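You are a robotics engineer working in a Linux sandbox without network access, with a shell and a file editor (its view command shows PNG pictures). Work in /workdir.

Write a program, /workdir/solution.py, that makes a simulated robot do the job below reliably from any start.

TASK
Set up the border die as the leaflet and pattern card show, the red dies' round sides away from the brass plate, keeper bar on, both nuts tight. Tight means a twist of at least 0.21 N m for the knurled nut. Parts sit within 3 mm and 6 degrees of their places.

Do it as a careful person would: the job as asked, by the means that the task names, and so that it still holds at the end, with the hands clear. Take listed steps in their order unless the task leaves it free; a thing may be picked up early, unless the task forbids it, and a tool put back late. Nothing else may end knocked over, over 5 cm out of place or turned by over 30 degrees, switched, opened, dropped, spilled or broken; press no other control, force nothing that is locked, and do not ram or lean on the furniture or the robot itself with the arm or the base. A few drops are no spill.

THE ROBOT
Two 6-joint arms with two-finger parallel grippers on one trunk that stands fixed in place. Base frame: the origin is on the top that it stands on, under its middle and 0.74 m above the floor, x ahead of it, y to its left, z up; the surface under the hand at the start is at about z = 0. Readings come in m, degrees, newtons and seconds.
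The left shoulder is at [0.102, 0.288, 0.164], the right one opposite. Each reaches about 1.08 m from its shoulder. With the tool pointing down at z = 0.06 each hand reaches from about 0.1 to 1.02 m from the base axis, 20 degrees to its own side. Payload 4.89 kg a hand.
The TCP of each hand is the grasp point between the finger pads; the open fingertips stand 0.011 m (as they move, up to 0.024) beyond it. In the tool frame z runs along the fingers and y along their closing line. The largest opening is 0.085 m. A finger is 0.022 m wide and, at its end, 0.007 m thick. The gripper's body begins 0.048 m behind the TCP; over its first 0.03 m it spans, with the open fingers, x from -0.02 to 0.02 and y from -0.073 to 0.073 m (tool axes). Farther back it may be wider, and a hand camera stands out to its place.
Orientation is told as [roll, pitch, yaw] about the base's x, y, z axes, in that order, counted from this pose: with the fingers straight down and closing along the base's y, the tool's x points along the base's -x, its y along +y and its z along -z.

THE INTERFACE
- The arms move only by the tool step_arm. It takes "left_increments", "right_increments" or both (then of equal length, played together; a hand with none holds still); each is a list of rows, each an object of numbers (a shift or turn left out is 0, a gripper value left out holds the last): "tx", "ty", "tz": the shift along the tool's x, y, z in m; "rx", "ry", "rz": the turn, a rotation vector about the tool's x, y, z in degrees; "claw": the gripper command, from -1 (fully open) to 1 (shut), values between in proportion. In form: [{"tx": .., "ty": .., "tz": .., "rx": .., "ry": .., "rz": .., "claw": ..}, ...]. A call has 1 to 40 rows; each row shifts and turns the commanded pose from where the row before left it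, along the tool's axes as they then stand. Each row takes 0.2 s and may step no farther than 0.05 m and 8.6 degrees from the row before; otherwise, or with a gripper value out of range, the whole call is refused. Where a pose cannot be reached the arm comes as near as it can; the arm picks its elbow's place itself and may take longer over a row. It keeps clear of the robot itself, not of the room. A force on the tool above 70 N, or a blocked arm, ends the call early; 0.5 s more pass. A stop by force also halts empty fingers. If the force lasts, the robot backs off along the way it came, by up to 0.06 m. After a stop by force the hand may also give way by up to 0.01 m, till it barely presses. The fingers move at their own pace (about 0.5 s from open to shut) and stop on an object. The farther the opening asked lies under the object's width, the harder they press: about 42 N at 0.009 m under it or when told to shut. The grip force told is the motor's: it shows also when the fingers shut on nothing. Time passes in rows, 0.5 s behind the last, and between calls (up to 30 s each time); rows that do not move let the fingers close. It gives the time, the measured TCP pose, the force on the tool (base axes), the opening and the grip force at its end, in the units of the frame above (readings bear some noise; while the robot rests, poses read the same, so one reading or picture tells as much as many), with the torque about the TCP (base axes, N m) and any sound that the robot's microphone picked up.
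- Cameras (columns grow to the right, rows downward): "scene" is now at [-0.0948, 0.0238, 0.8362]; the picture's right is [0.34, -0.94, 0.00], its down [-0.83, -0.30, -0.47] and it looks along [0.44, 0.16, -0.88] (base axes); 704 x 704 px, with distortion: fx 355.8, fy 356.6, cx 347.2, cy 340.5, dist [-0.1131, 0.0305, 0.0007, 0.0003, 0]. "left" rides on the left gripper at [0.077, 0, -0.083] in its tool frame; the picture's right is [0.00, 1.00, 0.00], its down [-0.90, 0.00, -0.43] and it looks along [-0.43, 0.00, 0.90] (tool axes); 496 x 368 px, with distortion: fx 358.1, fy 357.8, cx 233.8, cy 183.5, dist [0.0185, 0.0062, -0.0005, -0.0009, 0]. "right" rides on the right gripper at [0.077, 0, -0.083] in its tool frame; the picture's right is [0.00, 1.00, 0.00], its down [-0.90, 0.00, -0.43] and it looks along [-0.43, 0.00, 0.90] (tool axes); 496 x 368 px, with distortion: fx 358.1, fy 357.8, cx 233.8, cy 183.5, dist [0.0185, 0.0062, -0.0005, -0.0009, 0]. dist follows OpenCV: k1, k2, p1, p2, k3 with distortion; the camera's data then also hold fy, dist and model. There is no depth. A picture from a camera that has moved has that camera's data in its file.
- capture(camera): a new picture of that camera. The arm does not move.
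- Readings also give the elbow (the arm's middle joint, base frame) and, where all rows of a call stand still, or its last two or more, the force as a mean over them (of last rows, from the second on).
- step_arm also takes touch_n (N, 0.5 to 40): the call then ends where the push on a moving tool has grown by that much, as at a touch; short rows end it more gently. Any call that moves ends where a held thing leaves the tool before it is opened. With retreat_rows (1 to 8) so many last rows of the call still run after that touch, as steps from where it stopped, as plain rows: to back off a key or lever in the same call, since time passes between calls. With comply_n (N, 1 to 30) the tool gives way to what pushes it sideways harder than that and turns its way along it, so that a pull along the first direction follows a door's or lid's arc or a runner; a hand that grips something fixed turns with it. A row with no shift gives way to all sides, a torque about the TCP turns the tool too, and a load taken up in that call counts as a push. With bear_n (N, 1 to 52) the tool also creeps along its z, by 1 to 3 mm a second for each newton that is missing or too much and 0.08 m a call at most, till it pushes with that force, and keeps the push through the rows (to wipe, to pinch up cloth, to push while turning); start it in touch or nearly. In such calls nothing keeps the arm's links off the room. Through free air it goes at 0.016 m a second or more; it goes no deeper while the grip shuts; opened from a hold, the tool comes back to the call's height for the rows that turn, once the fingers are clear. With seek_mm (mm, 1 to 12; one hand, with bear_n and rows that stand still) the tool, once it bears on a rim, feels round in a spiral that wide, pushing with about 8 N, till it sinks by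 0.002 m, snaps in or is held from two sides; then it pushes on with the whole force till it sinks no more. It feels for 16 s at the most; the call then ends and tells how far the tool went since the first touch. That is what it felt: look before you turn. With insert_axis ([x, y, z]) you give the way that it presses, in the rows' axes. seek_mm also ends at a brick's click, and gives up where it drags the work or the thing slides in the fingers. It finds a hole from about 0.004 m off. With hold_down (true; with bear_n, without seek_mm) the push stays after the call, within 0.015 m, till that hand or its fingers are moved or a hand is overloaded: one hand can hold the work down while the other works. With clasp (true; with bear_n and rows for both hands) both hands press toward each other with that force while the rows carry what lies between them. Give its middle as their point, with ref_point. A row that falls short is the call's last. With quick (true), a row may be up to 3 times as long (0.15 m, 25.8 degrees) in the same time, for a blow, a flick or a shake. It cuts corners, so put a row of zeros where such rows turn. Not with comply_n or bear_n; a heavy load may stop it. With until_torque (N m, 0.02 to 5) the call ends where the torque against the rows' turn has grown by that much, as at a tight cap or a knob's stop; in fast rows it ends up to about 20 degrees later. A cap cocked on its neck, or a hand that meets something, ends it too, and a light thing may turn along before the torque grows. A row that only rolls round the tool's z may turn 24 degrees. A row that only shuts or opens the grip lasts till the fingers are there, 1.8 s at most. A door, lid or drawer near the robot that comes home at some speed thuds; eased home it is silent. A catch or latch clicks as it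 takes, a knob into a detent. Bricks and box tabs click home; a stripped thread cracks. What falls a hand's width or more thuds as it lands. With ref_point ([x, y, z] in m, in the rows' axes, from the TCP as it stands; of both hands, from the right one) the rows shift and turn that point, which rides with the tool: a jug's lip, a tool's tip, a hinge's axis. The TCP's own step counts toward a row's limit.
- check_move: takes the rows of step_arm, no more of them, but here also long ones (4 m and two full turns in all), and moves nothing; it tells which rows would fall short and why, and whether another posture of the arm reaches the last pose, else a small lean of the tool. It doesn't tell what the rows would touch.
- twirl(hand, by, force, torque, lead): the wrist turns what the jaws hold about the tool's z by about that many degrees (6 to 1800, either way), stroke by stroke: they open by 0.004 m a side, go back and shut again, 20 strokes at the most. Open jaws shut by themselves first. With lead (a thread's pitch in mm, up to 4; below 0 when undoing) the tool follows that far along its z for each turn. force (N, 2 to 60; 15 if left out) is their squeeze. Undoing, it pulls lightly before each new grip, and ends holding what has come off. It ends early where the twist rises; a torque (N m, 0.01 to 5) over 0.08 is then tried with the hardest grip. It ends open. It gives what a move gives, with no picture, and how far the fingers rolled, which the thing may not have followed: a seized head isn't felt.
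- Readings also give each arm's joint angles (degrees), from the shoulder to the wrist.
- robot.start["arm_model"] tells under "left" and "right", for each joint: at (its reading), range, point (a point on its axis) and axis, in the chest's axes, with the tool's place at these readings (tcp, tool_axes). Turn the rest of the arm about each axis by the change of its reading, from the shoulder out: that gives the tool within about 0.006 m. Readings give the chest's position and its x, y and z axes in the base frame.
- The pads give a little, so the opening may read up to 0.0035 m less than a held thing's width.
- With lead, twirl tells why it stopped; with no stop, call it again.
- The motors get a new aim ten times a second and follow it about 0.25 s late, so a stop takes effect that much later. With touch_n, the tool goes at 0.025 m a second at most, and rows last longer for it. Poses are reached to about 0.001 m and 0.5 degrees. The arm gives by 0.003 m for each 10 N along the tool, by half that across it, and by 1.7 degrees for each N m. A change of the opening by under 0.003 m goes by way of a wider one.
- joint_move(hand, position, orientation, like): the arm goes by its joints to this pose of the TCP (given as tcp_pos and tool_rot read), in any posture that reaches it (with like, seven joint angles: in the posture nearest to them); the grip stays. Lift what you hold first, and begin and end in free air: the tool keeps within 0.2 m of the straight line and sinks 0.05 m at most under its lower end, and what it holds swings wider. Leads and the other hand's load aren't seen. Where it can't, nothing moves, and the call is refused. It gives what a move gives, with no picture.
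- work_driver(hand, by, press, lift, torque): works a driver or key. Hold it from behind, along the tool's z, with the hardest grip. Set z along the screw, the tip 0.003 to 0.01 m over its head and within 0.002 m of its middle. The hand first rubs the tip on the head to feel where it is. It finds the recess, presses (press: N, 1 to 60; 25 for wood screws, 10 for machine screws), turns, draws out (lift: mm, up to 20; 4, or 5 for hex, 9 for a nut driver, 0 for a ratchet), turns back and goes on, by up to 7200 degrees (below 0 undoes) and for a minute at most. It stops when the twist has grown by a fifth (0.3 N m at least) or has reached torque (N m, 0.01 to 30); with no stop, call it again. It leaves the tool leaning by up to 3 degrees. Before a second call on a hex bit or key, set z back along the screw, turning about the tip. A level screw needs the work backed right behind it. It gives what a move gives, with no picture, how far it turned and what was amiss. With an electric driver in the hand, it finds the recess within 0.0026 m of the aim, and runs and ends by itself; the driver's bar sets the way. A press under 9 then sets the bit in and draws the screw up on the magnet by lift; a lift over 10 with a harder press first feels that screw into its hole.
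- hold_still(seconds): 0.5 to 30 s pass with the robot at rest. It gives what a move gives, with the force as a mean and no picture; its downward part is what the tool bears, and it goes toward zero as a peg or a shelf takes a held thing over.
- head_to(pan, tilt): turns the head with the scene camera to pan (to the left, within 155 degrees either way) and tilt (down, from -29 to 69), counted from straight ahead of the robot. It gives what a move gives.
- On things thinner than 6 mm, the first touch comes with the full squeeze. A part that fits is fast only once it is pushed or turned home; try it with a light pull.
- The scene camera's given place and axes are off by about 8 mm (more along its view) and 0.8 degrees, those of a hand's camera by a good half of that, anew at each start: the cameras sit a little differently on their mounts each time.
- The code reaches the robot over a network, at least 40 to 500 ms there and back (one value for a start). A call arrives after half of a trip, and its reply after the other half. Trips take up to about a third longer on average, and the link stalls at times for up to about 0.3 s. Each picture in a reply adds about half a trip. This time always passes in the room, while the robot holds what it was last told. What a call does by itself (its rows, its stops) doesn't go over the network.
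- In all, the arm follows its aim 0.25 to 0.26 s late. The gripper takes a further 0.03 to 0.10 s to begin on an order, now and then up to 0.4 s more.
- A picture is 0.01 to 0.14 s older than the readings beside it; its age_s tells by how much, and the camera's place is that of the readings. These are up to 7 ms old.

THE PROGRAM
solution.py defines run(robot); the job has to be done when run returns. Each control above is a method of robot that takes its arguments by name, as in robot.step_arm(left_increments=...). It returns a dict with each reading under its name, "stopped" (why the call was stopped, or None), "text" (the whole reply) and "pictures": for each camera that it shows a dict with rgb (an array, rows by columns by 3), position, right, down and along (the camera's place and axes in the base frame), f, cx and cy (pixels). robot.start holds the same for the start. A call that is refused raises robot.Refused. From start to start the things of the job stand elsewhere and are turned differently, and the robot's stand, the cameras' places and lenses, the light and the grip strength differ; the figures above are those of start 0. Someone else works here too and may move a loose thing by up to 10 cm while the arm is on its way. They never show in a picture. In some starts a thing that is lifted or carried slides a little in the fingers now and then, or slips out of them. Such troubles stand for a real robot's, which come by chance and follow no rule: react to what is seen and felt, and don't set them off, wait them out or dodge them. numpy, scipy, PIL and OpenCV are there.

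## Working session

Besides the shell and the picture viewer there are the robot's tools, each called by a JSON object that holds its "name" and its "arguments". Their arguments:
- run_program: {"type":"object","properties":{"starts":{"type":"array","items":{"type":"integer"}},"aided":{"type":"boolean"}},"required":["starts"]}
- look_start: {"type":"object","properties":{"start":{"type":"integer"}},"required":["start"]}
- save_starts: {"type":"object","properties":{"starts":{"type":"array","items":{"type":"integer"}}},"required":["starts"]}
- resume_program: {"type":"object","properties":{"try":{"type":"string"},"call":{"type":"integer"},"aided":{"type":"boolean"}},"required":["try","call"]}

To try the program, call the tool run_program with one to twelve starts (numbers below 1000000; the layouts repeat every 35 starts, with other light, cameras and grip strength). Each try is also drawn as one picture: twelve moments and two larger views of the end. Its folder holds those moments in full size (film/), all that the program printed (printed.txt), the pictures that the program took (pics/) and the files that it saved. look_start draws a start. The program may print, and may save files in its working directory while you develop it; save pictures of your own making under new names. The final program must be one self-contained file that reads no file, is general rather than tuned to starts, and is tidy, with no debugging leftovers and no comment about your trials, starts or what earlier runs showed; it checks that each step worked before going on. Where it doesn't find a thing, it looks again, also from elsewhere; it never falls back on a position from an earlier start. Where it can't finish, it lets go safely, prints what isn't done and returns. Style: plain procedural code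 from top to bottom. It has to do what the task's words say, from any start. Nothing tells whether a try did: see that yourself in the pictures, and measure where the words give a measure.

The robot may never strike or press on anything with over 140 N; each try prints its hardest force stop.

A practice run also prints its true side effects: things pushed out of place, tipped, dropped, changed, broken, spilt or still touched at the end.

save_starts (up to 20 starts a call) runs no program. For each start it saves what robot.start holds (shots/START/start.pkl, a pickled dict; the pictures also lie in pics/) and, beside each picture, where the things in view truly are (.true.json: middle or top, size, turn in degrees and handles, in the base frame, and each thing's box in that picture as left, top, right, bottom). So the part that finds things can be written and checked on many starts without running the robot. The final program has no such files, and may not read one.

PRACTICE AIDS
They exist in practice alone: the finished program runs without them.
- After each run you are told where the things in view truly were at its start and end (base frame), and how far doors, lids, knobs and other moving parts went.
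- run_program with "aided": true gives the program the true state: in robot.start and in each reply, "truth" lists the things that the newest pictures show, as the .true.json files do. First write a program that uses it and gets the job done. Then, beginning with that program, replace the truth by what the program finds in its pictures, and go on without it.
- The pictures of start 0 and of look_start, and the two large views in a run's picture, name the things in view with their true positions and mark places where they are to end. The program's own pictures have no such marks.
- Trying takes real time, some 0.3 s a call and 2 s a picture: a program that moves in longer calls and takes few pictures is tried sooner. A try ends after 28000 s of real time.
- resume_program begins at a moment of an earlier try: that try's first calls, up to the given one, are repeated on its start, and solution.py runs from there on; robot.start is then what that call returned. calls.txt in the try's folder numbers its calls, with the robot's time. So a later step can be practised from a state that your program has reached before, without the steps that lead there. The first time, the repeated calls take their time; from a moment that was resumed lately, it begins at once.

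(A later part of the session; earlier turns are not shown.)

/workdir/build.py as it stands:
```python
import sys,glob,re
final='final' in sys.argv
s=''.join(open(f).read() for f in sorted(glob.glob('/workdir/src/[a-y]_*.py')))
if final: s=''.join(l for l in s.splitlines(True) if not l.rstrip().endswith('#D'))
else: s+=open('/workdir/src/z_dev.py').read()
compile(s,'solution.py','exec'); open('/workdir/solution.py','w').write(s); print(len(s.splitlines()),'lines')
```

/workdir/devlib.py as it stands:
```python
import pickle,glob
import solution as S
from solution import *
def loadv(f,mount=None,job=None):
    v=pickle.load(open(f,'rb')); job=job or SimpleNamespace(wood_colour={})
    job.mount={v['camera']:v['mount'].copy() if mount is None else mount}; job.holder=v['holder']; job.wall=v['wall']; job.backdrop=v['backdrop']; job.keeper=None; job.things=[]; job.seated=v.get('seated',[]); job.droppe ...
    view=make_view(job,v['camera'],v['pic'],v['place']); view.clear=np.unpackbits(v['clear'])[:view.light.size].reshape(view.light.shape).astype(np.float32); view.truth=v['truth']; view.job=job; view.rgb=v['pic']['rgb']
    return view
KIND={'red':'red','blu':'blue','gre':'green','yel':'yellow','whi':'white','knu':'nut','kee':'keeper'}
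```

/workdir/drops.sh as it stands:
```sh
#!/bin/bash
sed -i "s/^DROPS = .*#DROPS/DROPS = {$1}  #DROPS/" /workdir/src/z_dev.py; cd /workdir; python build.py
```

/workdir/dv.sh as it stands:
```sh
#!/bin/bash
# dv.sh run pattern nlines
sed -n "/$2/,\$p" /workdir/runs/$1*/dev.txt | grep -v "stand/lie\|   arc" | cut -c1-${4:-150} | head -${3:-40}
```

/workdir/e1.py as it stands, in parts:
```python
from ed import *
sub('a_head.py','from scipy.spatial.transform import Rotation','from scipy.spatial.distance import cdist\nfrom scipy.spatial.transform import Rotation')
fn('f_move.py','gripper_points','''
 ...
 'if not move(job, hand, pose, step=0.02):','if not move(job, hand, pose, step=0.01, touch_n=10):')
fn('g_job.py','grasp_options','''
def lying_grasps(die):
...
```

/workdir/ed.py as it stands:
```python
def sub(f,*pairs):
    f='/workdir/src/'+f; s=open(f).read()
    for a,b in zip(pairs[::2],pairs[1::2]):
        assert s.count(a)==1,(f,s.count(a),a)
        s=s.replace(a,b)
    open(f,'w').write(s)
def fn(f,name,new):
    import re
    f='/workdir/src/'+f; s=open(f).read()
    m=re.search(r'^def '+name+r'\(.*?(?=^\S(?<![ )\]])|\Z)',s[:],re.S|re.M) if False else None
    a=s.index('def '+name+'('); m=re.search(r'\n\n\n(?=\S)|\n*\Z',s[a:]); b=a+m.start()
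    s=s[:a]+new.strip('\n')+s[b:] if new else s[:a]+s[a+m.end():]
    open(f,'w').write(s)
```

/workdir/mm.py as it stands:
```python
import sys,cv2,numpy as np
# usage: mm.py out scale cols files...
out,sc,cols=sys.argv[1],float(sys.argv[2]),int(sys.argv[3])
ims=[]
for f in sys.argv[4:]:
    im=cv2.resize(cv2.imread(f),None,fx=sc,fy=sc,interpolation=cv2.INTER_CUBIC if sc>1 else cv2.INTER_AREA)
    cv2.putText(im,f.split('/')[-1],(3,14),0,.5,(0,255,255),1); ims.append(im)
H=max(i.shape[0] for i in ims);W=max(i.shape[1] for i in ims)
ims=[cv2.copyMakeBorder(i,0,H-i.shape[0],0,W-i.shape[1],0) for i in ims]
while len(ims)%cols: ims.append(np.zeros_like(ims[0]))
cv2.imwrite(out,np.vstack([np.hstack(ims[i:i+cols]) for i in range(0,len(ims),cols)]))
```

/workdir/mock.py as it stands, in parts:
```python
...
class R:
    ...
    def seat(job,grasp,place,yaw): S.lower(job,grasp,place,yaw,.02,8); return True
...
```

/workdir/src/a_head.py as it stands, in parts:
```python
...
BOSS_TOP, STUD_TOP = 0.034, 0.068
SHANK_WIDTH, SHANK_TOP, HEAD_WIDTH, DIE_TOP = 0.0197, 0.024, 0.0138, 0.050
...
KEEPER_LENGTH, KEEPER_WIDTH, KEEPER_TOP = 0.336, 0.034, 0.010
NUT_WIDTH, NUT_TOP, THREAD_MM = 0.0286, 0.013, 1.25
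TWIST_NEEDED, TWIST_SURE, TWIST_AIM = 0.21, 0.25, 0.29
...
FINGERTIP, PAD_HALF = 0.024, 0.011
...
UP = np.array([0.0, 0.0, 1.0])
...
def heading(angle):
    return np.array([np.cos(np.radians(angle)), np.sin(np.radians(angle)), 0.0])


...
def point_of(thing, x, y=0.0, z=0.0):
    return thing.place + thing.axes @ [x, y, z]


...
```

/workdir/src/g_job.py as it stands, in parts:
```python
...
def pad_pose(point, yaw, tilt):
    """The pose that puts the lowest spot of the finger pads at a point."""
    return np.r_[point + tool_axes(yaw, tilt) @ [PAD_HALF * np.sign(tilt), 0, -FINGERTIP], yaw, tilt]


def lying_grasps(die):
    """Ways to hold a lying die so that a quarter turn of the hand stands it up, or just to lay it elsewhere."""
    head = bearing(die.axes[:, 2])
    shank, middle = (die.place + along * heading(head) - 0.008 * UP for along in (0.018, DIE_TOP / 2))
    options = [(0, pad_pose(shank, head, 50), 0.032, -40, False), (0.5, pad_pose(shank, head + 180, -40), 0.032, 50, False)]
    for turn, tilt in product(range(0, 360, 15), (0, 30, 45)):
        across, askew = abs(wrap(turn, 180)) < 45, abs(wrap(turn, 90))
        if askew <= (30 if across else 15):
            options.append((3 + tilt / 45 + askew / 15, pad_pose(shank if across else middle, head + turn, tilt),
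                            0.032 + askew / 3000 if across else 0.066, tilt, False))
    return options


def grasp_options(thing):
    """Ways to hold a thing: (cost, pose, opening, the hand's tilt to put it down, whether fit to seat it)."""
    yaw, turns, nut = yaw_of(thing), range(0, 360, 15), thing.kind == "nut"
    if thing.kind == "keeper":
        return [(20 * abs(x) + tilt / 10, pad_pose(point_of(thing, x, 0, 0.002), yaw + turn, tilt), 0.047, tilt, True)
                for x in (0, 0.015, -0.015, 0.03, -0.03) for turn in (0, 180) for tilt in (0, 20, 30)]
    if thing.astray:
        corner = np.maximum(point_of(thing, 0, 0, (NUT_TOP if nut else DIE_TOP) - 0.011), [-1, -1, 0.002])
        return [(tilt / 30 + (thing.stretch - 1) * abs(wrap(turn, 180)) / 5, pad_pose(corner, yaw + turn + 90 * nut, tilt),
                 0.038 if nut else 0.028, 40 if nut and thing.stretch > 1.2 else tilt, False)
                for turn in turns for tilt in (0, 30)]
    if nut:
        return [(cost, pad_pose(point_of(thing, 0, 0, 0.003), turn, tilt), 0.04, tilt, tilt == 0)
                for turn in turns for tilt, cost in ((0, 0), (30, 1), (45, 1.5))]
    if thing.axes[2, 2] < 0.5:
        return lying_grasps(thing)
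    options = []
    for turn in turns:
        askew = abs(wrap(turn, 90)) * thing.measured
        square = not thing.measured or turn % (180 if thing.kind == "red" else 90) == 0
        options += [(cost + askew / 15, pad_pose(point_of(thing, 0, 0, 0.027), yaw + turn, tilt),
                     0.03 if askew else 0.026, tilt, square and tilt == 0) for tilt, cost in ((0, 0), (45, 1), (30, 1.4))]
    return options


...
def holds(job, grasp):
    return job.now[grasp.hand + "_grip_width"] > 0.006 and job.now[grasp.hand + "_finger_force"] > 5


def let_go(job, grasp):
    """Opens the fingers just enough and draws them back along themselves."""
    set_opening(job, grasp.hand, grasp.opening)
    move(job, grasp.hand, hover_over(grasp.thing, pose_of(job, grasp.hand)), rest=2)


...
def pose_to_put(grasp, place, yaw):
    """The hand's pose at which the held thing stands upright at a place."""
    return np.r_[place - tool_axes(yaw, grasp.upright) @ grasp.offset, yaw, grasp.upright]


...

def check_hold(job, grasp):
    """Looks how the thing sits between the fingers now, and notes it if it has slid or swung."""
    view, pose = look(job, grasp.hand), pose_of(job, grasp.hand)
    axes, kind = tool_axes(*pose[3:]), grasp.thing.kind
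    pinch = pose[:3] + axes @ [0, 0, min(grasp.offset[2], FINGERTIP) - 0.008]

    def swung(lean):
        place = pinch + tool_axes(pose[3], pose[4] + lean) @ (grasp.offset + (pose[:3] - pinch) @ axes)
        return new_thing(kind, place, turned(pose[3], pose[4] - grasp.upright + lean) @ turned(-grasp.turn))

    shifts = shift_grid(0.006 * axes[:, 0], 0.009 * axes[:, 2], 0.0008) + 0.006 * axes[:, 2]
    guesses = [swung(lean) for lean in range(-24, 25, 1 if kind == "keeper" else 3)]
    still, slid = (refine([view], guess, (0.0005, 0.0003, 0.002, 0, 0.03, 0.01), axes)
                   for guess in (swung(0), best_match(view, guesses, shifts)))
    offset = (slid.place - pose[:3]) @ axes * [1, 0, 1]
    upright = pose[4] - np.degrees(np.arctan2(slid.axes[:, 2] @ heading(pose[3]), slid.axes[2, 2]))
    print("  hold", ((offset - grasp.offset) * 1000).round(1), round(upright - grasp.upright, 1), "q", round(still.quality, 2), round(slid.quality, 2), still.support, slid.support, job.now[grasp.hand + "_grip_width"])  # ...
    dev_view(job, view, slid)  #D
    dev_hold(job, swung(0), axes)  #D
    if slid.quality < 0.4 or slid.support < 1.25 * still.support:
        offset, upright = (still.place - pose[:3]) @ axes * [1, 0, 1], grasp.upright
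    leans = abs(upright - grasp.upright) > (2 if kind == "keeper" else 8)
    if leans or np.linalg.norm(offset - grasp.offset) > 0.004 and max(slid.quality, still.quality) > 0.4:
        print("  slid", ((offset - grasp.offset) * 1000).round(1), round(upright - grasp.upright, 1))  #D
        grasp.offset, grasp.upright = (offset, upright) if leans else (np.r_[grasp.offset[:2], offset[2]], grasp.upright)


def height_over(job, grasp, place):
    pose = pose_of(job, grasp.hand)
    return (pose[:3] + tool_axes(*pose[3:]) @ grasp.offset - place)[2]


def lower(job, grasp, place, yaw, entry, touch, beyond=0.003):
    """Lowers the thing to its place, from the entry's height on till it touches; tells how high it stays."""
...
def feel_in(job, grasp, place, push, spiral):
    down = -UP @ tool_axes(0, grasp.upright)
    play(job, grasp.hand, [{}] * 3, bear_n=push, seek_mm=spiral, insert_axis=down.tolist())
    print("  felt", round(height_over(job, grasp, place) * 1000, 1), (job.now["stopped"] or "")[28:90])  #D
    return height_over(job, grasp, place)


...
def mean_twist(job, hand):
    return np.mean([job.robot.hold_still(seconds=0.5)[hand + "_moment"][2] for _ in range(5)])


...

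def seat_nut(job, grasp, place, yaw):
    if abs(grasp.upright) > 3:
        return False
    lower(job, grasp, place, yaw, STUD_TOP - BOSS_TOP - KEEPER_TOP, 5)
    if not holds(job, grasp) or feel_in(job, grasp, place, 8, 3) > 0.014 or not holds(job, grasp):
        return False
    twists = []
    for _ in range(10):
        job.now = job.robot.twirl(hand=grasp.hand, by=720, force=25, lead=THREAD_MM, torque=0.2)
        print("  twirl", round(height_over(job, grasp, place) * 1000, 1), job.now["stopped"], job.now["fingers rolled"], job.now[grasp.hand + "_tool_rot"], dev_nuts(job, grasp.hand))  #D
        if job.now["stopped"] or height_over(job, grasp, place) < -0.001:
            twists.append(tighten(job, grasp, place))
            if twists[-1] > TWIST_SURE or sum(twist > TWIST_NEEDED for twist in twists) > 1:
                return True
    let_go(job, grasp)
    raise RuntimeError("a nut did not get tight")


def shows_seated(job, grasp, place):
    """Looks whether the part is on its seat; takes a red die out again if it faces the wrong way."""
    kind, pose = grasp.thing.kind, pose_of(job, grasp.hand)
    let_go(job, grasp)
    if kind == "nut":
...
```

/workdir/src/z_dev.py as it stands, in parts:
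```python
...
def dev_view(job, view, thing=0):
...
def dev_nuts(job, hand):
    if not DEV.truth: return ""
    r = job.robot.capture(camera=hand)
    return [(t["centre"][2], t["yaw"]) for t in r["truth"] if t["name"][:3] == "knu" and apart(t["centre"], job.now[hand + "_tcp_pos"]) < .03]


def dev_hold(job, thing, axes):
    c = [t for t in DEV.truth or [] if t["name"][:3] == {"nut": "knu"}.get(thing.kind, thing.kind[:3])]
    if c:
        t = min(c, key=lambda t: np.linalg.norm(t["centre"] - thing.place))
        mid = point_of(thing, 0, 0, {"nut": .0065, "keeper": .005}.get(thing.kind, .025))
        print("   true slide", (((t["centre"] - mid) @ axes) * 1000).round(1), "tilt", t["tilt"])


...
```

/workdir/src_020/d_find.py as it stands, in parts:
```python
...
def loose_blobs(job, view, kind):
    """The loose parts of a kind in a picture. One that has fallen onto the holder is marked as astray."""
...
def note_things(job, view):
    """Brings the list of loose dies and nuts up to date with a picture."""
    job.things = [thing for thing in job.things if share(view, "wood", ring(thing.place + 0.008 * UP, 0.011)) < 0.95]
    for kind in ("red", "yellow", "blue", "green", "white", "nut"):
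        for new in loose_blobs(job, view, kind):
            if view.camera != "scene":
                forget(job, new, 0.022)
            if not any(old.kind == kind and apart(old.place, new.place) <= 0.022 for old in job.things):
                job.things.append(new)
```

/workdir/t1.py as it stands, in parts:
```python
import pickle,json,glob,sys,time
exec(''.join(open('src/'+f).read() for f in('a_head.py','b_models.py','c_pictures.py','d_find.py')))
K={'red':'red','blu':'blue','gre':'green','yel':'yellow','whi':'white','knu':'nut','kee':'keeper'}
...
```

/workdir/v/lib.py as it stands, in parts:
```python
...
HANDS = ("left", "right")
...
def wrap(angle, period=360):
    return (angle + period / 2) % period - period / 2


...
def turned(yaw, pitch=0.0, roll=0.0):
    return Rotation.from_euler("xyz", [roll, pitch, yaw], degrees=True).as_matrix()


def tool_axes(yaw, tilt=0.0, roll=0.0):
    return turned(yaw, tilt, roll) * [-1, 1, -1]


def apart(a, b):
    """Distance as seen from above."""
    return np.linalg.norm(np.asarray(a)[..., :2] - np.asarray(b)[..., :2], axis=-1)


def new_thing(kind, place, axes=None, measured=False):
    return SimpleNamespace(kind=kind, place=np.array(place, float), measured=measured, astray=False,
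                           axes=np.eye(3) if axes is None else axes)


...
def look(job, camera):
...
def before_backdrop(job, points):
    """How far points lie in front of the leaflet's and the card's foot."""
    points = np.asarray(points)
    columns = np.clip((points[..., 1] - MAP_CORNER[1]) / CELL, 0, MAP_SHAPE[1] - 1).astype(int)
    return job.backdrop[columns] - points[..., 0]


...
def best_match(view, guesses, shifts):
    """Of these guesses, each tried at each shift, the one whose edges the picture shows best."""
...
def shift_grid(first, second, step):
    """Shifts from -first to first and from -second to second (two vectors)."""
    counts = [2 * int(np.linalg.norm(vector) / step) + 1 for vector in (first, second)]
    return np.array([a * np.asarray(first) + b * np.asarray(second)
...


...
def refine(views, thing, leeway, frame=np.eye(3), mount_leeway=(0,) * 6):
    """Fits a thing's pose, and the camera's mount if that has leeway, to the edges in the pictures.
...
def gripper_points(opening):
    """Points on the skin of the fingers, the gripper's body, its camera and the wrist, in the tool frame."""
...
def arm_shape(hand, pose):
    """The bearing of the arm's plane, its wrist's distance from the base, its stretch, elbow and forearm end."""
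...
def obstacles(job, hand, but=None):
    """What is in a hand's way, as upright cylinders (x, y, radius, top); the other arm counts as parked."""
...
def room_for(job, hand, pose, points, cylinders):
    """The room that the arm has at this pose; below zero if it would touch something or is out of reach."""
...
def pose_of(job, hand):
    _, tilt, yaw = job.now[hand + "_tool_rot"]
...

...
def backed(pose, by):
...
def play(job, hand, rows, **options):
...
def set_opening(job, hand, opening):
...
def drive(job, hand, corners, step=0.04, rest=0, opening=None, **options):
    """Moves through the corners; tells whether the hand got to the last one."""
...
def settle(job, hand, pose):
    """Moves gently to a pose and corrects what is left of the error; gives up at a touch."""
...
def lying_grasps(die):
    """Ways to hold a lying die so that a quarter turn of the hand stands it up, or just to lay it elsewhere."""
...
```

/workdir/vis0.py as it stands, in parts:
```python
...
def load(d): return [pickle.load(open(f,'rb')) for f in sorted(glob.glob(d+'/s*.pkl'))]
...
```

```bash
cd /workdir; python build.py; grep -A1 "measured yellow \[ 0.437  -0.1658" runs/022_start10/dev.txt; cat > t14.py <<'E'
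from devlib import *
import sys
f=sorted(glob.glob('runs/022_start10/v*.pkl'))
for g in f:
    D=pickle.load(open(g,'rb'))
    if any(t['name'][:3]=='yel' and apart(t['centre'],[.439,-.142])<.006 for t in D['truth'] or []): break
v=loadv(g); job=v.job; print(g,job.wall)
T=pickle.load(open('lay.pkl','rb'))[10][0]
job.things=[new_thing(KIND[t['name'][:3]],np.array(t['centre'])*[1,1,0]) for t in T if t['name'][:3] in('red','knu','whi')]
die=new_thing('yellow',[0.437,-0.1658,0.0098],turned(85,90),True)
for hand in HANDS:
  cyl=obstacles(job,hand,die)
  for cost,pose,op,up,sq in lying_grasps(die)[:2]:
    a=arm_shape(hand,pose); pts=gripper_points(op); P=pose[:3]+pts@tool_axes(*pose[3:]).T
    print(hand,pose.round(3),'stretch',round(a.stretch,2),'twist',round(wrap(pose[3]-a.plane)),'room',[round(room_for(job,hand,p,pts,cyl),4) for p in (pose,backed(pose,.086))], 'paper',(0.9 * (before_backdrop(job, P) + 0.45 * P[:, 2])).min().round(3))
print(job.backdrop[200:240:4].round(2))
E
python t14.py
```

```text
1524 lines
   measured yellow [ 0.437  -0.1658  0.0098] 135.2 up 0.0 q 0.58
   vs truth #193 [ 0.5  0.  -0.2] yaw -38.8 tilt 90
runs/022_start10/v190.pkl -0.8
left [ 0.44  -0.137  0.026 85.    50.   ] stretch 0.44 twist 114 room [0.0223, 0.0523] paper 0.041
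left [  0.439  -0.141   0.027 265.    -40.   ] stretch 0.46 twist -63 room [0.027, 0.0609] paper 0.046
right [ 0.44  -0.137  0.026 85.    50.   ] stretch 0.53 twist 48 room [0.0223, 0.0523] paper 0.041
right [  0.439  -0.141   0.027 265.    -40.   ] stretch 0.49 twist -130 room [0.027, 0.0609] paper 0.046
[0.52 0.52 0.52 0.53 0.53 0.54 0.54 0.54 0.54 0.54]
```

```bash
cd /workdir; python mm.py v/a.png 0.55 3 runs/022_start10/d190.jpg runs/022_start10/d193.jpg $(ls runs/022_start10/d2[01]*.jpg | head -1); awk '$1>=186 && $1<=196' runs/022_start10/log.txt | cut -c1-150
```

```text
186 step_arm right t=304.6 [0.4397, -0.1412, 0.0263] [0.1, 0.0, 173.8] F[-1.0, 0.5, 1.1] M[0.01, 0.02, -0.02] w=0.0663 g=0.1 {'right_increments': 1} N
187 step_arm right t=306.6 [0.4385, -0.1414, 0.1133] [0.1, 0.0, 173.8] F[-0.2, -1.3, -0.7] M[0.01, -0.03, 0.0] w=0.0663 g=0.0 {'right_increments': 5} 
189 step_arm right t=309.4 [0.4401, -0.1389, 0.1356] [-0.2, 0.0, 165.2] F[1.1, -0.3, -0.1] M[0.02, -0.01, 0.0] w=0.0853 g=0.0 {'right_increments': 5} 
192 step_arm right t=312.8 [0.4395, -0.1436, 0.1122] [-0.2, 0.0, 173.5] F[0.4, -0.3, 0.1] M[-0.02, -0.02, 0.02] w=0.0607 g=0.1 {'right_increments': 5}
195 step_arm right t=315.8 [0.4395, -0.1436, 0.1122] [-0.2, 0.0, 173.5] F[-0.6, -0.8, 0.1] M[-0.03, 0.01, 0.0] w=0.0664 g=0.0 {'right_increments': 1} 
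196 step_arm right t=319.0 [0.4418, -0.1401, 0.055] [0.3, 0.1, 174.1] F[-0.1, 0.5, -0.2] M[0.02, 0.01, 0.01] w=0.0664 g=0.1 {'right_increments': 6, 'tls: cannot access 'runs/022_start10/d2[01]*.jpg': No such file or directory
```

View /workdir/v/a.png

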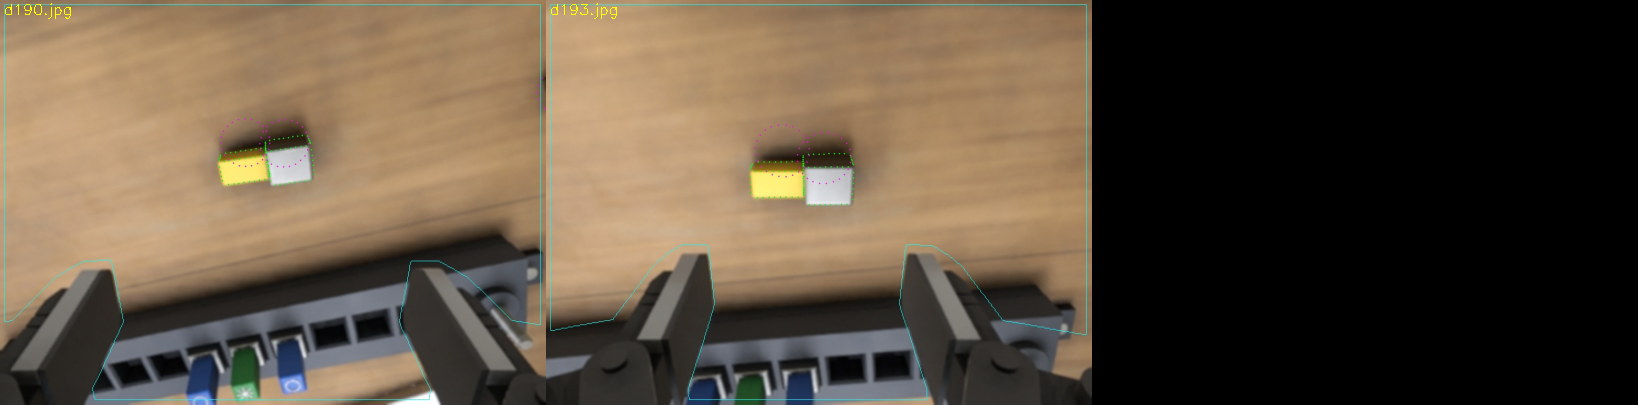

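```bash
cd /workdir; cat > e2.py <<'E'
from ed import *
sub('d_find.py','''        for new in loose_blobs(job, view, kind):
            if view.camera != "scene":
''','''        for new in loose_blobs(job, view, kind):
            if kind == "white" and any(old.kind in job.dropped and apart(old.place, new.place) < 0.035 for old in job.things):
                continue  # the steel shank of a lying die
            if view.camera != "scene":
''')
sub('a_head.py','NUT_WIDTH, NUT_TOP, THREAD_MM = 0.0286, 0.013, 1.25','NUT_WIDTH, NUT_TOP, NUT_TRAVEL, THREAD_MM = 0.0286, 0.013, 0.0073, 1.25')
sub('g_job.py','product(range(0, 360, 15), (0, 30, 45))','product(range(0, 360, 15), (0, 30, 45, 60))',
'(3 + tilt / 45 + askew / 15','(5 + tilt / 45 + askew / 15',
'''        corner = np.maximum(point_of(thing, 0, 0, (NUT_TOP if nut else DIE_TOP) - 0.011), [-1, -1, 0.002])
        return [(tilt / 30 + (thing.stretch - 1) * abs(wrap(turn, 180)) / 5, pad_pose(corner, yaw + turn + 90 * nut, tilt),
                 0.038 if nut else 0.028, 40 if nut and thing.stretch > 1.2 else tilt, False)
                for turn in turns for tilt in (0, 30)]
''','''        top = point_of(thing, 0, 0, NUT_TOP if nut else DIE_TOP)
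        return [(tilt / 30 + (thing.stretch - 1) * abs(wrap(turn, 180)) / 5 + 400 * (0.011 - depth),
                 pad_pose(np.r_[top[:2], max(top[2] - depth, 0.002)], yaw + turn + 90 * nut, tilt),
                 0.038 if nut else 0.028, 40 if nut and thing.stretch > 1.2 else tilt, False)
                for turn, tilt, depth in product(turns, (0, 30), (0.011, 0.007, 0.003))]
''',
'for tilt, cost in ((0, 0), (30, 1), (45, 1.5))]','for tilt, cost in ((0, 0), (30, 1), (45, 1.5), (60, 2.5))]',
'''                     0.03 if askew else 0.026, tilt, square and tilt == 0) for tilt, cost in ((0, 0), (45, 1), (30, 1.4))]''',
'''                     0.03 if askew else 0.026, tilt, square and tilt == 0)
                    for tilt, cost in ((0, 0), (45, 1), (30, 1.4), (60, 2), (72, 3))]''')
fn('g_job.py','check_hold','''
def check_hold(job, grasp):
    """Looks how the thing sits between the fingers now, and notes it if it has slid, or the keeper bar has swung."""
    view, pose = look(job, grasp.hand), pose_of(job, grasp.hand)
    axes, kind = tool_axes(*pose[3:]), grasp.thing.kind
    pinch = pose[:3] + axes @ [0, 0, min(grasp.offset[2], FINGERTIP) - 0.008]

    def swung(lean):
        place = pinch + tool_axes(pose[3], pose[4] + lean) @ (grasp.offset + (pose[:3] - pinch) @ axes)
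        return new_thing(kind, place, turned(pose[3], pose[4] - grasp.upright + lean) @ turned(-grasp.turn))

    leans, play_x = (range(-24, 25), 0.006) if kind == "keeper" else ([0], 0.0016)
    shifts = shift_grid(play_x * axes[:, 0], 0.009 * axes[:, 2], 0.0008) + 0.007 * axes[:, 2]
    still, slid = (refine([view], guess, (0.0005, 0.0003, 0.002, 0, 0.03 * (kind == "keeper"), 0.01), axes)
                   for guess in (swung(0), best_match(view, [swung(lean) for lean in leans], shifts)))
    found = slid if slid.support > 1.25 * still.support else still
    offset = (found.place - pose[:3]) @ axes * [1, 0, 1]
    upright = pose[4] - np.degrees(np.arctan2(found.axes[:, 2] @ heading(pose[3]), found.axes[2, 2]))
    print("  hold", ((offset - grasp.offset) * 1000).round(1), round(upright - grasp.upright, 1), "q", round(still.quality, 2), round(slid.quality, 2), still.support, slid.support, job.now[grasp.hand + "_grip_width"])  #D
    dev_view(job, view, found)  #D
    dev_hold(job, swung(0), axes)  #D
    if found.quality > 0.4 and abs(upright - grasp.upright) > 2:
        print("  slid and swung", ((offset - grasp.offset) * 1000).round(1), round(upright - grasp.upright, 1))  #D
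        grasp.offset, grasp.upright = offset, upright
    elif found.quality > 0.4 and offset[2] - grasp.offset[2] > 0.004:
        print("  slid", ((offset - grasp.offset) * 1000).round(1))  #D
        grasp.offset[2] = offset[2]
''')
fn('g_job.py','tighten','''
def reach_round_nut(job, grasp, place, height):
    """Opens the fingers and sets them anew round a nut that is on its stud, that far over its seat."""
    hand = grasp.hand
    set_opening(job, hand, 0.038)
    grasp.offset = np.array([0, 0, FINGERTIP + 0.002])
    pose = pose_to_put(grasp, place + height * UP, arm_shape(hand, pose_of(job, hand)).plane + 60)
    drive(job, hand, [np.r_[pose_of(job, hand)[:3], pose[3:]]])
    settle(job, hand, pose)


def tighten(job, grasp):
    """Turns the nut on in small steps with the hardest grip; gives the greatest twist that the wrist measured."""
    hand = grasp.hand
    zero, greatest = mean_twist(job, hand), 0
    set_opening(job, hand, 0)
    for _ in range(55):
        if greatest > TWIST_AIM or not play(job, hand, [{"rz": 2}]) or not holds(job, grasp):
            break
        if job.now[hand + "_moment"][2] - zero > max(greatest, 0.15):
            greatest = max(greatest, mean_twist(job, hand) - zero)
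    print("  tighten", round(zero, 3), round(greatest, 3), "steps", _, job.now[hand + "_finger_force"], job.now[hand + "_grip_width"], dev_nuts(job, hand))  #D
    return greatest
''')
fn('g_job.py','seat_nut','''
def seat_nut(job, grasp, place, yaw):
    """Puts the nut on its stud, runs it down and tightens it. If it binds on the way, it is turned back first."""
    lower(job, grasp, place, yaw, STUD_TOP - BOSS_TOP - KEEPER_TOP, 5)
    if not holds(job, grasp) or feel_in(job, grasp, place, 8, 3) > 0.017 or not holds(job, grasp):
        return False
    reach_round_nut(job, grasp, place, NUT_TRAVEL)
    twists = []
    for _ in range(12):
        job.now = job.robot.twirl(hand=grasp.hand, by=720, force=25, lead=THREAD_MM, torque=0.2)
        height = height_over(job, grasp, place)
        print("  twirl", round(height * 1000, 1), job.now["stopped"], job.now["fingers rolled"], job.now[grasp.hand + "_tool_rot"], dev_nuts(job, grasp.hand))  #D
        if job.now["stopped"] and height > 0.004:
            job.now = job.robot.twirl(hand=grasp.hand, by=-180, force=25, lead=-THREAD_MM)
        elif job.now["stopped"] or height < -0.001:
            reach_round_nut(job, grasp, place, 0)
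            twists.append(tighten(job, grasp))
            if twists[-1] > TWIST_SURE or sum(twist > TWIST_NEEDED for twist in twists) > 1:
                return True
    let_go(job, grasp)
    raise RuntimeError("a nut did not get tight")
''')
E
python e2.py; python st.py 022_start8 | grep -v "!! call.*twist\|   arc\|measured" | cut -c1-170 | tail -n +10; ./drops.sh '"die": (0.3, 3), "keeper": (1, 1), "seed": 1'
```

```text
  DROP die [ -0.012  -0.006   0.    -15.958   0.   ] [([0.319, 0.07, 0.048], 12.0, 36)]
  recover None 0.0
   astray [0.315  0.0637 0.057 ] 84 1.51 gap 0.0002
  DROP die [  0.003  -0.001   0.    -12.014   0.   ] [([0.25, 0.02, 0.01], -87.0, 90)]
  recover None 0.0
== keeper bar 1201.1
== nut 1 1286.2
  DROP nut [ -0.024  -0.006   0.    -13.723   0.   ] [([0.23, 0.149, 0.014], 106.0, 90)]
  recover None 0.0
   true slide [ 3.5 -0.1 -7.1] tilt 90
  felt 17.0 
  DROP nut [ -0.006  -0.037   0.    -24.595   0.   ] []
  recover None 0.0001
  tighten 0.0 0.356 steps 8 39.1 0.0277 [(0.051, -146.0)]
== nut 2 1629.5
search nut
  tighten 0.0 0.318 steps 16 40.1 0.028 [(0.051, 93.0)]
1539 lines
```

{"name": "run_program", "arguments": {"starts": [11,12,13,14,15], "aided": true}}

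```text
start 11: the program ran to its end; ended at 1296 s after 812 calls; force stops 0; side effects: none; picture: runs/024_start11/film.png
truly, at the start (base frame, m): red scale die middle [0.485, 0.058, 0.025], turned -75.0 degrees; red scale die middle [0.33, -0.266, 0.025], turned 52.0 degrees; blue ring die middle [0.188, 0.333, 0.025], turned 160.0 degrees; green star die middle [0.384, 0.2, 0.025], turned -64.0 degrees; red scale die middle [0.411, -0.374, 0.025], turned -120.0 degrees; yellow dot die middle [0.076, 0.137, 0.025], turned 57.0 degrees; red scale die middle [0.25, -0.31, 0.025], turned -158.0 degrees; keeper bar middle [0.21, -0.019, 0.005], turned -88.0 degrees; knurled nut middle [0.34, 0.314, 0.007], turned 51.0 degrees; knurled nut middle [0.398, -0.238, 0.007], turned -142.0 degrees; pattern card middle [0.602, -0.497, 0.05], turned -78.0 degrees; die leaflet middle [0.638, 0.003, 0.133], turned -98.0 degrees; white line die middle [0.32, -0.37, 0.025], turned -96.0 degrees
truly, at the end (base frame, m): red scale die middle [0.325, 0.004, 0.035], turned -90.0 degrees; yellow dot die middle [0.325, -0.131, 0.035], turned 180.0 degrees; red scale die middle [0.325, -0.104, 0.035], turned -90.0 degrees; blue ring die middle [0.325, -0.023, 0.035], turned 90.0 degrees; green star die middle [0.325, -0.05, 0.035], turned 0.0 degrees; blue ring die middle [0.325, -0.077, 0.035], turned -90.0 degrees; red scale die middle [0.325, -0.158, 0.035], turned -90.0 degrees; yellow dot die middle [0.325, 0.031, 0.035], turned -180.0 degrees; red scale die middle [0.325, 0.058, 0.035], turned -90.0 degrees; keeper bar middle [0.325, -0.05, 0.039], turned -90.0 degrees; knurled nut middle [0.325, -0.202, 0.051], turned 3.0 degrees; knurled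 nut middle [0.325, 0.102, 0.051], turned -130.0 degrees
calls 812 cpu 64 []

start 12: the program ran to its end; ended at 2553 s after 1851 calls; force stops 0; side effects: none; picture: runs/024_start12/film.png
truly, at the start (base frame, m): yellow dot die middle [0.402, -0.09, 0.025], turned 13.0 degrees; red scale die middle [0.385, 0.049, 0.025], turned 29.0 degrees; blue ring die middle [0.442, 0.364, 0.025], turned -104.0 degrees; green star die middle [0.346, 0.316, 0.025], turned -34.0 degrees; blue ring die middle [0.423, -0.327, 0.025], turned -149.0 degrees; red scale die middle [0.328, -0.481, 0.025], turned 67.0 degrees; red scale die middle [0.096, -0.077, 0.025], turned -34.0 degrees; keeper bar middle [0.218, -0.031, 0.005], turned -92.0 degrees; knurled nut middle [0.428, -0.038, 0.007], turned 3.0 degrees; knurled nut middle [0.232, -0.287, 0.007], turned -36.0 degrees; die leaflet middle [0.62, 0.044, 0.133], turned -95.0 degrees; pattern card middle [0.541, -0.402, 0.05], turned -76.0 degrees; white line die middle [0.32, -0.32, 0.025], turned -96.0 degrees
truly, at the end (base frame, m): red scale die middle [0.325, 0.054, 0.035], turned -90.0 degrees; yellow dot die middle [0.325, 0.081, 0.035], turned 1.0 degrees; red scale die middle [0.499, 0.035, 0.01], turned 119.0 degrees; blue ring die middle [0.325, -0.027, 0.035], turned 180.0 degrees; green star die middle [0.325, 0.0, 0.035], turned -90.0 degrees; blue ring die middle [0.325, 0.027, 0.035], turned -90.0 degrees; red scale die middle [0.325, 0.108, 0.035], turned -90.0 degrees; yellow dot die middle [0.325, -0.081, 0.035], turned 90.0 degrees; red scale die middle [0.325, -0.054, 0.035], turned -90.0 degrees; keeper bar middle [0.218, -0.031, 0.005], turned -92.0 degrees;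 knurled nut middle [0.429, -0.038, 0.007], turned 3.0 degrees; knurled nut middle [0.232, -0.287, 0.007], turned -36.0 degrees
calls 1851 cpu 233 ['Stopped, as the red die for pocket 9 could not be put in. Not done: red die for pocket 9, ']

start 13: the program ran to its end; ended at 2311 s after 9210 calls; force stops 0; side effects: none; picture: runs/024_start13/film.png
truly, at the start (base frame, m): yellow dot die middle [0.262, -0.357, 0.025], turned -124.0 degrees; red scale die middle [0.452, -0.102, 0.025], turned 127.0 degrees; blue ring die middle [0.072, 0.148, 0.025], turned -172.0 degrees; green star die middle [0.274, 0.246, 0.025], turned 35.0 degrees; blue ring die middle [0.187, -0.25, 0.025], turned -16.0 degrees; red scale die middle [0.426, -0.325, 0.025], turned 83.0 degrees; yellow dot die middle [0.413, 0.431, 0.025], turned 34.0 degrees; red scale die middle [0.133, -0.072, 0.025], turned -29.0 degrees; keeper bar middle [0.254, 0.005, 0.005], turned -91.0 degrees; knurled nut middle [0.266, 0.464, 0.007], turned 94.0 degrees; knurled nut middle [0.4, 0.087, 0.007], turned -166.0 degrees; die leaflet middle [0.632, 0.111, 0.133], turned -99.0 degrees; pattern card middle [0.583, -0.41, 0.05], turned -72.0 degrees; white line die middle [0.255, 0.32, 0.025], turned 7.0 degrees; white line die middle [0.32, -0.32, 0.025], turned -96.0 degrees
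truly, at the end (base frame, m): red scale die middle [0.138, 0.277, 0.025], turned 62.0 degrees; red scale die middle [0.452, -0.102, 0.025], turned 127.0 degrees; blue ring die middle [0.072, 0.148, 0.025], turned -172.0 degrees; green star die middle [0.325, 0.0, 0.035], turned 90.0 degrees; blue ring die middle [0.421, 0.26, 0.025], turned 100.0 degrees; red scale die middle [0.426, -0.325, 0.025], turned 83.0 degrees; yellow dot die middle [0.413, 0.431, 0.025], turned 34.0 degrees; red scale die middle [0.133, -0.072, 0.025], turned -29.0 degrees; keeper bar middle [0.254, 0.005, 0.005], turned -91.0 degrees; knurled nut middle [0.4, 0.087, 0.007], turned -166.0 degrees; die leaflet middle [0.632, 0.111, 0.133], turned -99.0 degrees
calls 9210 cpu 113 ['Stopped, as the blue die for pocket 4 could not be put in. Not done: blue die for pocket 4']

start 14: the program ran to its end; ended at 1740 s after 1157 calls; force stops 0; side effects: none; picture: runs/024_start14/film.png
truly, at the start (base frame, m): red scale die middle [0.367, 0.157, 0.025], turned -21.0 degrees; yellow dot die middle [0.373, -0.403, 0.025], turned -163.0 degrees; red scale die middle [0.233, -0.057, 0.025], turned -55.0 degrees; blue ring die middle [0.453, 0.031, 0.025], turned 2.0 degrees; green star die middle [0.199, 0.167, 0.025], turned 70.0 degrees; blue ring die middle [0.422, -0.294, 0.025], turned -143.0 degrees; red scale die middle [0.338, -0.304, 0.025], turned 69.0 degrees; yellow dot die middle [0.38, 0.357, 0.025], turned 140.0 degrees; red scale die middle [0.089, -0.223, 0.025], turned 47.0 degrees; keeper bar middle [0.185, -0.05, 0.005], turned -90.0 degrees; knurled nut middle [0.218, 0.226, 0.007], turned -98.0 degrees; knurled nut middle [0.085, -0.102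, 0.007], turned -27.0 degrees; die leaflet middle [0.597, 0.011, 0.133], turned -90.0 degrees; pattern card middle [0.529, -0.465, 0.05], turned -96.0 degrees; white line die middle [0.27, -0.37, 0.025], turned -96.0 degrees
truly, at the end (base frame, m): red scale die middle [0.275, -0.104, 0.035], turned -90.0 degrees; yellow dot die middle [0.275, 0.031, 0.035], turned -90.0 degrees; red scale die middle [0.275, 0.004, 0.035], turned -90.0 degrees; blue ring die middle [0.275, -0.023, 0.035], turned 0.0 degrees; green star die middle [0.275, -0.05, 0.035], turned 0.0 degrees; blue ring die middle [0.275, -0.077, 0.035], turned -90.0 degrees; red scale die middle [0.275, -0.158, 0.035], turned -90.0 degrees; yellow dot die middle [0.275, -0.131, 0.035], turned 90.0 degrees; red scale die middle [0.275, 0.058, 0.035], turned -90.0 degrees; keeper bar middle [0.275, -0.05, 0.039], turned -90.0 degrees; knurled nut middle [0.275, -0.202, 0.051], turned -136.0 degrees; knurled nut middle [0.275, 0.102, 0.051], turned -35.0 degrees
calls 1157 cpu 70 []

start 15: the program ran to its end; ended at 1426 s after 956 calls; force stops 0; side effects: none; picture: runs/024_start15/film.png
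truly, at the start (base frame, m): red scale die middle [0.343, 0.31, 0.025], turned -150.0 degrees; yellow dot die middle [0.215, -0.098, 0.025], turned -178.0 degrees; red scale die middle [0.221, -0.34, 0.025], turned -3.0 degrees; blue ring die middle [0.302, 0.437, 0.025], turned -18.0 degrees; green star die middle [0.193, 0.09, 0.025], turned 178.0 degrees; blue ring die middle [0.123, -0.199, 0.025], turned 26.0 degrees; red scale die middle [0.25, -0.449, 0.025], turned -140.0 degrees; yellow dot die middle [0.259, -0.028, 0.025], turned -62.0 degrees; red scale die middle [0.537, -0.322, 0.025], turned -172.0 degrees; keeper bar middle [0.403, -0.074, 0.005], turned -91.0 degrees; knurled nut middle [0.244, 0.263, 0.007], turned 39.0 degrees; knurled nut middle [0.381, -0.379, 0.007], turned -127.0 degrees; die leaflet middle [0.633, 0.035, 0.133], turned -86.0 degrees; pattern card middle [0.651, -0.404, 0.05], turned -76.0 degrees; white line die middle [0.32, -0.32, 0.025], turned -96.0 degrees
truly, at the end (base frame, m): red scale die middle [0.325, 0.054, 0.035], turned -90.0 degrees; yellow dot die middle [0.325, -0.081, 0.035], turned 0.0 degrees; red scale die middle [0.325, 0.108, 0.035], turned -90.0 degrees; blue ring die middle [0.325, -0.027, 0.035], turned -90.0 degrees; green star die middle [0.325, 0.0, 0.035], turned -180.0 degrees; blue ring die middle [0.325, 0.027, 0.035], turned -90.0 degrees; red scale die middle [0.325, -0.108, 0.035], turned -90.0 degrees; yellow dot die middle [0.325, 0.081, 0.035], turned 90.0 degrees; red scale die middle [0.325, -0.054, 0.035], turned -90.0 degrees; keeper bar middle [0.325, -0.001, 0.039], turned -90.0 degrees; knurled nut middle [0.325, 0.152, 0.051], turned 48.0 degrees; knurled nut middle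 [0.325, -0.152, 0.051], turned -148.0 degrees
calls 956 cpu 68 []
```

```bash
cd /workdir; for s in 11 14 15; do ./dv.sh 024_start$s "== keeper" 30 140 | sed '/== nut 1/,$d' | grep -v "vs truth\|true slide\|  hold\|plan"; done; F='vs truth\|true slide\|  hold'; ./dv.sh 024_start13 "== blue die for pocket 4" 26 110 | grep -v "$F"; grep check runs/024_start13/log.txt | sed -n '1,3p;300,302p' | cut -c1-170
```

```text
== keeper bar 673.7
   measured keeper [ 0.2102 -0.0183  0.0001] -88.2 up 1.0 q 0.71
  took 0.0342 34.8 [-0.0003  0.      0.0255] [0.3, 0.2, -0.4]
  DROP keeper [ 0.029 -0.02   0.    -8.023  0.   ] [([0.392, -0.075, 0.012], -88.0, 178)]
  recover None 0.0001
   measured keeper [ 0.3918 -0.0728 -0.0001] -88.2 up 1.0 q 0.67
   measured keeper [ 0.3919 -0.0731  0.0002] -88.2 up 1.0 q 0.75
  took 0.0341 33.6 [-0.0256 -0.      0.0209] [-0.1, 0.4, 0.6]
  lowered -1.9 [ 0.4  0.2 -1.9 -0.1 -0.1] False [0.9, 4.0, -1.4]
  shows [ 0.0005 -0.0005  0.0001] 0.79
== keeper bar 909.9
   measured keeper [ 0.1844 -0.0497 -0.0001] -90.2 up 1.0 q 0.65
  took 0.0341 26.8 [0.0002 0.     0.0263] [-0.2, 0.1, 0.3]
  DROP keeper [-0.037  0.002  0.     9.539  0.   ] [([0.207, -0.058, 0.005], -93.0, 180)]
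  recover None 0.0001
   measured keeper [ 0.2066 -0.0576 -0.0001] -92.9 up 1.0 q 0.72
  took 0.0339 26.6 [0.0002 0.     0.0261] [-0.4, 0.6, 0.2]
  lowered 0.3 [0.2 0.4 0.3 0.4 0. ] True [0.7, -0.2, -1.9]
  shows [0.0001 0.0004 0.0001] 0.76
== keeper bar 824.6
   measured keeper [ 0.4039 -0.0736  0.0001] -90.8 up 1.0 q 0.76
  took 0.0342 44.5 [0.0004 0.     0.0262] [-1.8, 0.9, 1.7]
  DROP keeper [-0.021  0.029  0.    10.769  0.   ] [([0.245, 0.02, 0.005], -91.0, 180)]
  recover None 0.0
   measured keeper [0.2451 0.0204 0.0001] -90.9 up 1.0 q 0.74
  took 0.034 44.5 [-0.0003 -0.      0.0257] [-0.2, -1.0, -0.5]
  lowered 0.7 [ 0.4 -1.2  0.7  0.1 -0.2] True [-0.1, 0.8, -2.5]
  shows [ 0.0004 -0.001   0.0001] 0.78
== blue die for pocket 4 205.3
  plan blue left [  0.181  -0.251   0.051 240.      0.   ] 2.42 True True
   measured blue [ 0.1875 -0.2499  0.    ] 72.5 up 1.0 q 0.88
  plan blue left [  0.188  -0.25    0.051 162.456   0.   ] 1.25 True True
   measured blue [ 0.1879 -0.2501  0.0001] 74.0 up 1.0 q 0.72
  plan blue left [  0.188  -0.25    0.051 163.972   0.   ] 0.99 True True
  took 0.0139 45.0 [ 0.0001 -0.      0.0506] [-0.5, -0.2, 0.7]
  DROP die [ 0.023 -0.017  0.    11.069  0.   ] [([0.35, 0.008, 0.053], 101.0, 0)]
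  recover None 0.0001
   astray [0.3496 0.0082 0.075 ] 128 1.08 gap 0.0003
  plan blue right [  0.35    0.008   0.088 383.156   0.   ] 2.89 False True
  took 0.0142 44.9 [-0.     -0.      0.0625] [0.4, 0.4, 1.7]
  lowered -2.6 [-0.2  0.5 -2.6  0.1  0.2] True [0.4, 0.6, -0.4]
  plan blue left [  0.44    0.18    0.051 345.      0.   ] 0.53 True True
   measured blue [0.44   0.1807 0.    ] 23.5 up 1.0 q 0.79
  plan blue left [ 0.44   0.181  0.051 23.461  0.   ] 0.21 True True
   measured blue [0.4402 0.1808 0.    ] 23.3 up 1.0 q 0.79
  plan blue left [ 0.44   0.181  0.051 23.287  0.   ] 0.1 True True
  took 0.0141 44.5 [0.0004 0.     0.0518] [-0.4, -0.3, 0.3]
  DROP die [ 0.017 -0.021  0.     4.67   0.   ] [([0.382, 0.044, 0.01], 115.0, 90)]
  recover None 0.0
  plan blue left [ 0.39   0.039  0.051 90.     0.   ] 0.32 True True
312 check left hand would fall short: row 1 (row 1: the arm would meet the robot's body; short by 0.095 m and 0.0 degrees; another posture o
313 check left hand would fall short: row 1 (row 1: the arm would meet the robot's body; short by 0.095 m and 0.0 degrees; another posture o
314 check left hand would fall short: row 1, 2 (row 1: the arm would meet the robot's body; short by 0.095 m and 0.0 degrees; another postur
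616 check left hand would fall short: row 1, 2, 3, 4, 5, 6 (row 1: the arm would meet the robot's body; short by 0.18 m and 0.0 degrees; ano
617 check left hand would fall short: row 1, 2, 3, 4, 5, 6 (row 1: the arm would meet the robot's body; short by 0.18 m and 0.0 degrees; ano
618 check left hand would fall short: row 1, 2, 3 (row 1: the arm would meet the robot's body; short by 0.095 m and 0.0 degrees; another pos
```

```bash
cd /workdir; python st.py 024_start12 | grep -v "!! call.*twist\|   arc" | cut -c1-150 | uniq | head -42
```

```text
##### 024_start12 grip ['24.3'] holderq ['0.67', '0.64'] plans 70 took 16 felt 0
== blue die for pocket 6 177.6
  DROP die [  0.023   0.005   0.    -11.289   0.   ] [([0.345, -0.024, 0.053], 168.0, 0), ([0.325, 0.027, 0.035], -90.0, 0)]
  recover None 0.0002
   astray [ 0.3446 -0.0238  0.073 ] 132 1.12 gap 0.0001
== yellow die for pocket 8 335.8
search yellow
   measured yellow [0.1843 0.2503 0.0098] 7.1 up 0.0 q 0.5
   measured yellow [0.1789 0.2492 0.0099] 7.4 up 0.0 q 0.53
   true slide [-0.5 -0.2  2.4] tilt 0
== red die for pocket 3 505.7
  DROP die [  0.006  -0.035   0.    -21.365   0.   ] [([0.398, -0.016, 0.015], -19.0, 111)]
  recover None 0.0001
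   measured red [ 0.419  -0.0324  0.0099] 158.6 up 0.0 q 0.49
   measured red [ 0.4185 -0.032   0.0099] 159.1 up 0.0 q 0.44
   measured red [0.4413 0.0565 0.0098] 108.4 up 0.0 q 0.59
   measured red [0.441  0.0571 0.0099] 108.3 up 0.0 q 0.77
  DROP die [ 0.013 -0.03   0.    22.125  0.   ] []
  recover None 0.0001
   measured red [0.4869 0.0559 0.0098] -62.6 up 0.0 q 0.73
   measured red [0.4868 0.0564 0.0099] -63.0 up 0.0 q 0.52
== red die for pocket 9 794.4
search red
   astray [0.5051 0.0242 0.012 ] 121 1.81 gap 0.0
search red
   astray [0.5052 0.0243 0.013 ] 121 1.84 gap 0.0004
search red
   astray [0.5051 0.0241 0.0135] 122 1.81 gap 0.0002
search red
   astray [0.5052 0.024  0.012 ] 120 1.83 gap 0.0007
search red
   astray [0.5052 0.0242 0.012 ] 121 1.81 gap 0.0005
search red
   astray [0.5052 0.0241 0.0115] 121 1.83 gap 0.0007
search red
   astray [0.5051 0.0242 0.013 ] 119 1.83 gap 0.0007
search red
   astray [0.5049 0.0239 0.0125] 121 1.82 gap 0.0007
search red
   astray [0.505  0.0241 0.0125] 120 1.82 gap 0.0006
search red
   astray [0.5048 0.0239 0.0125] 121 1.84 gap 0.0006
```

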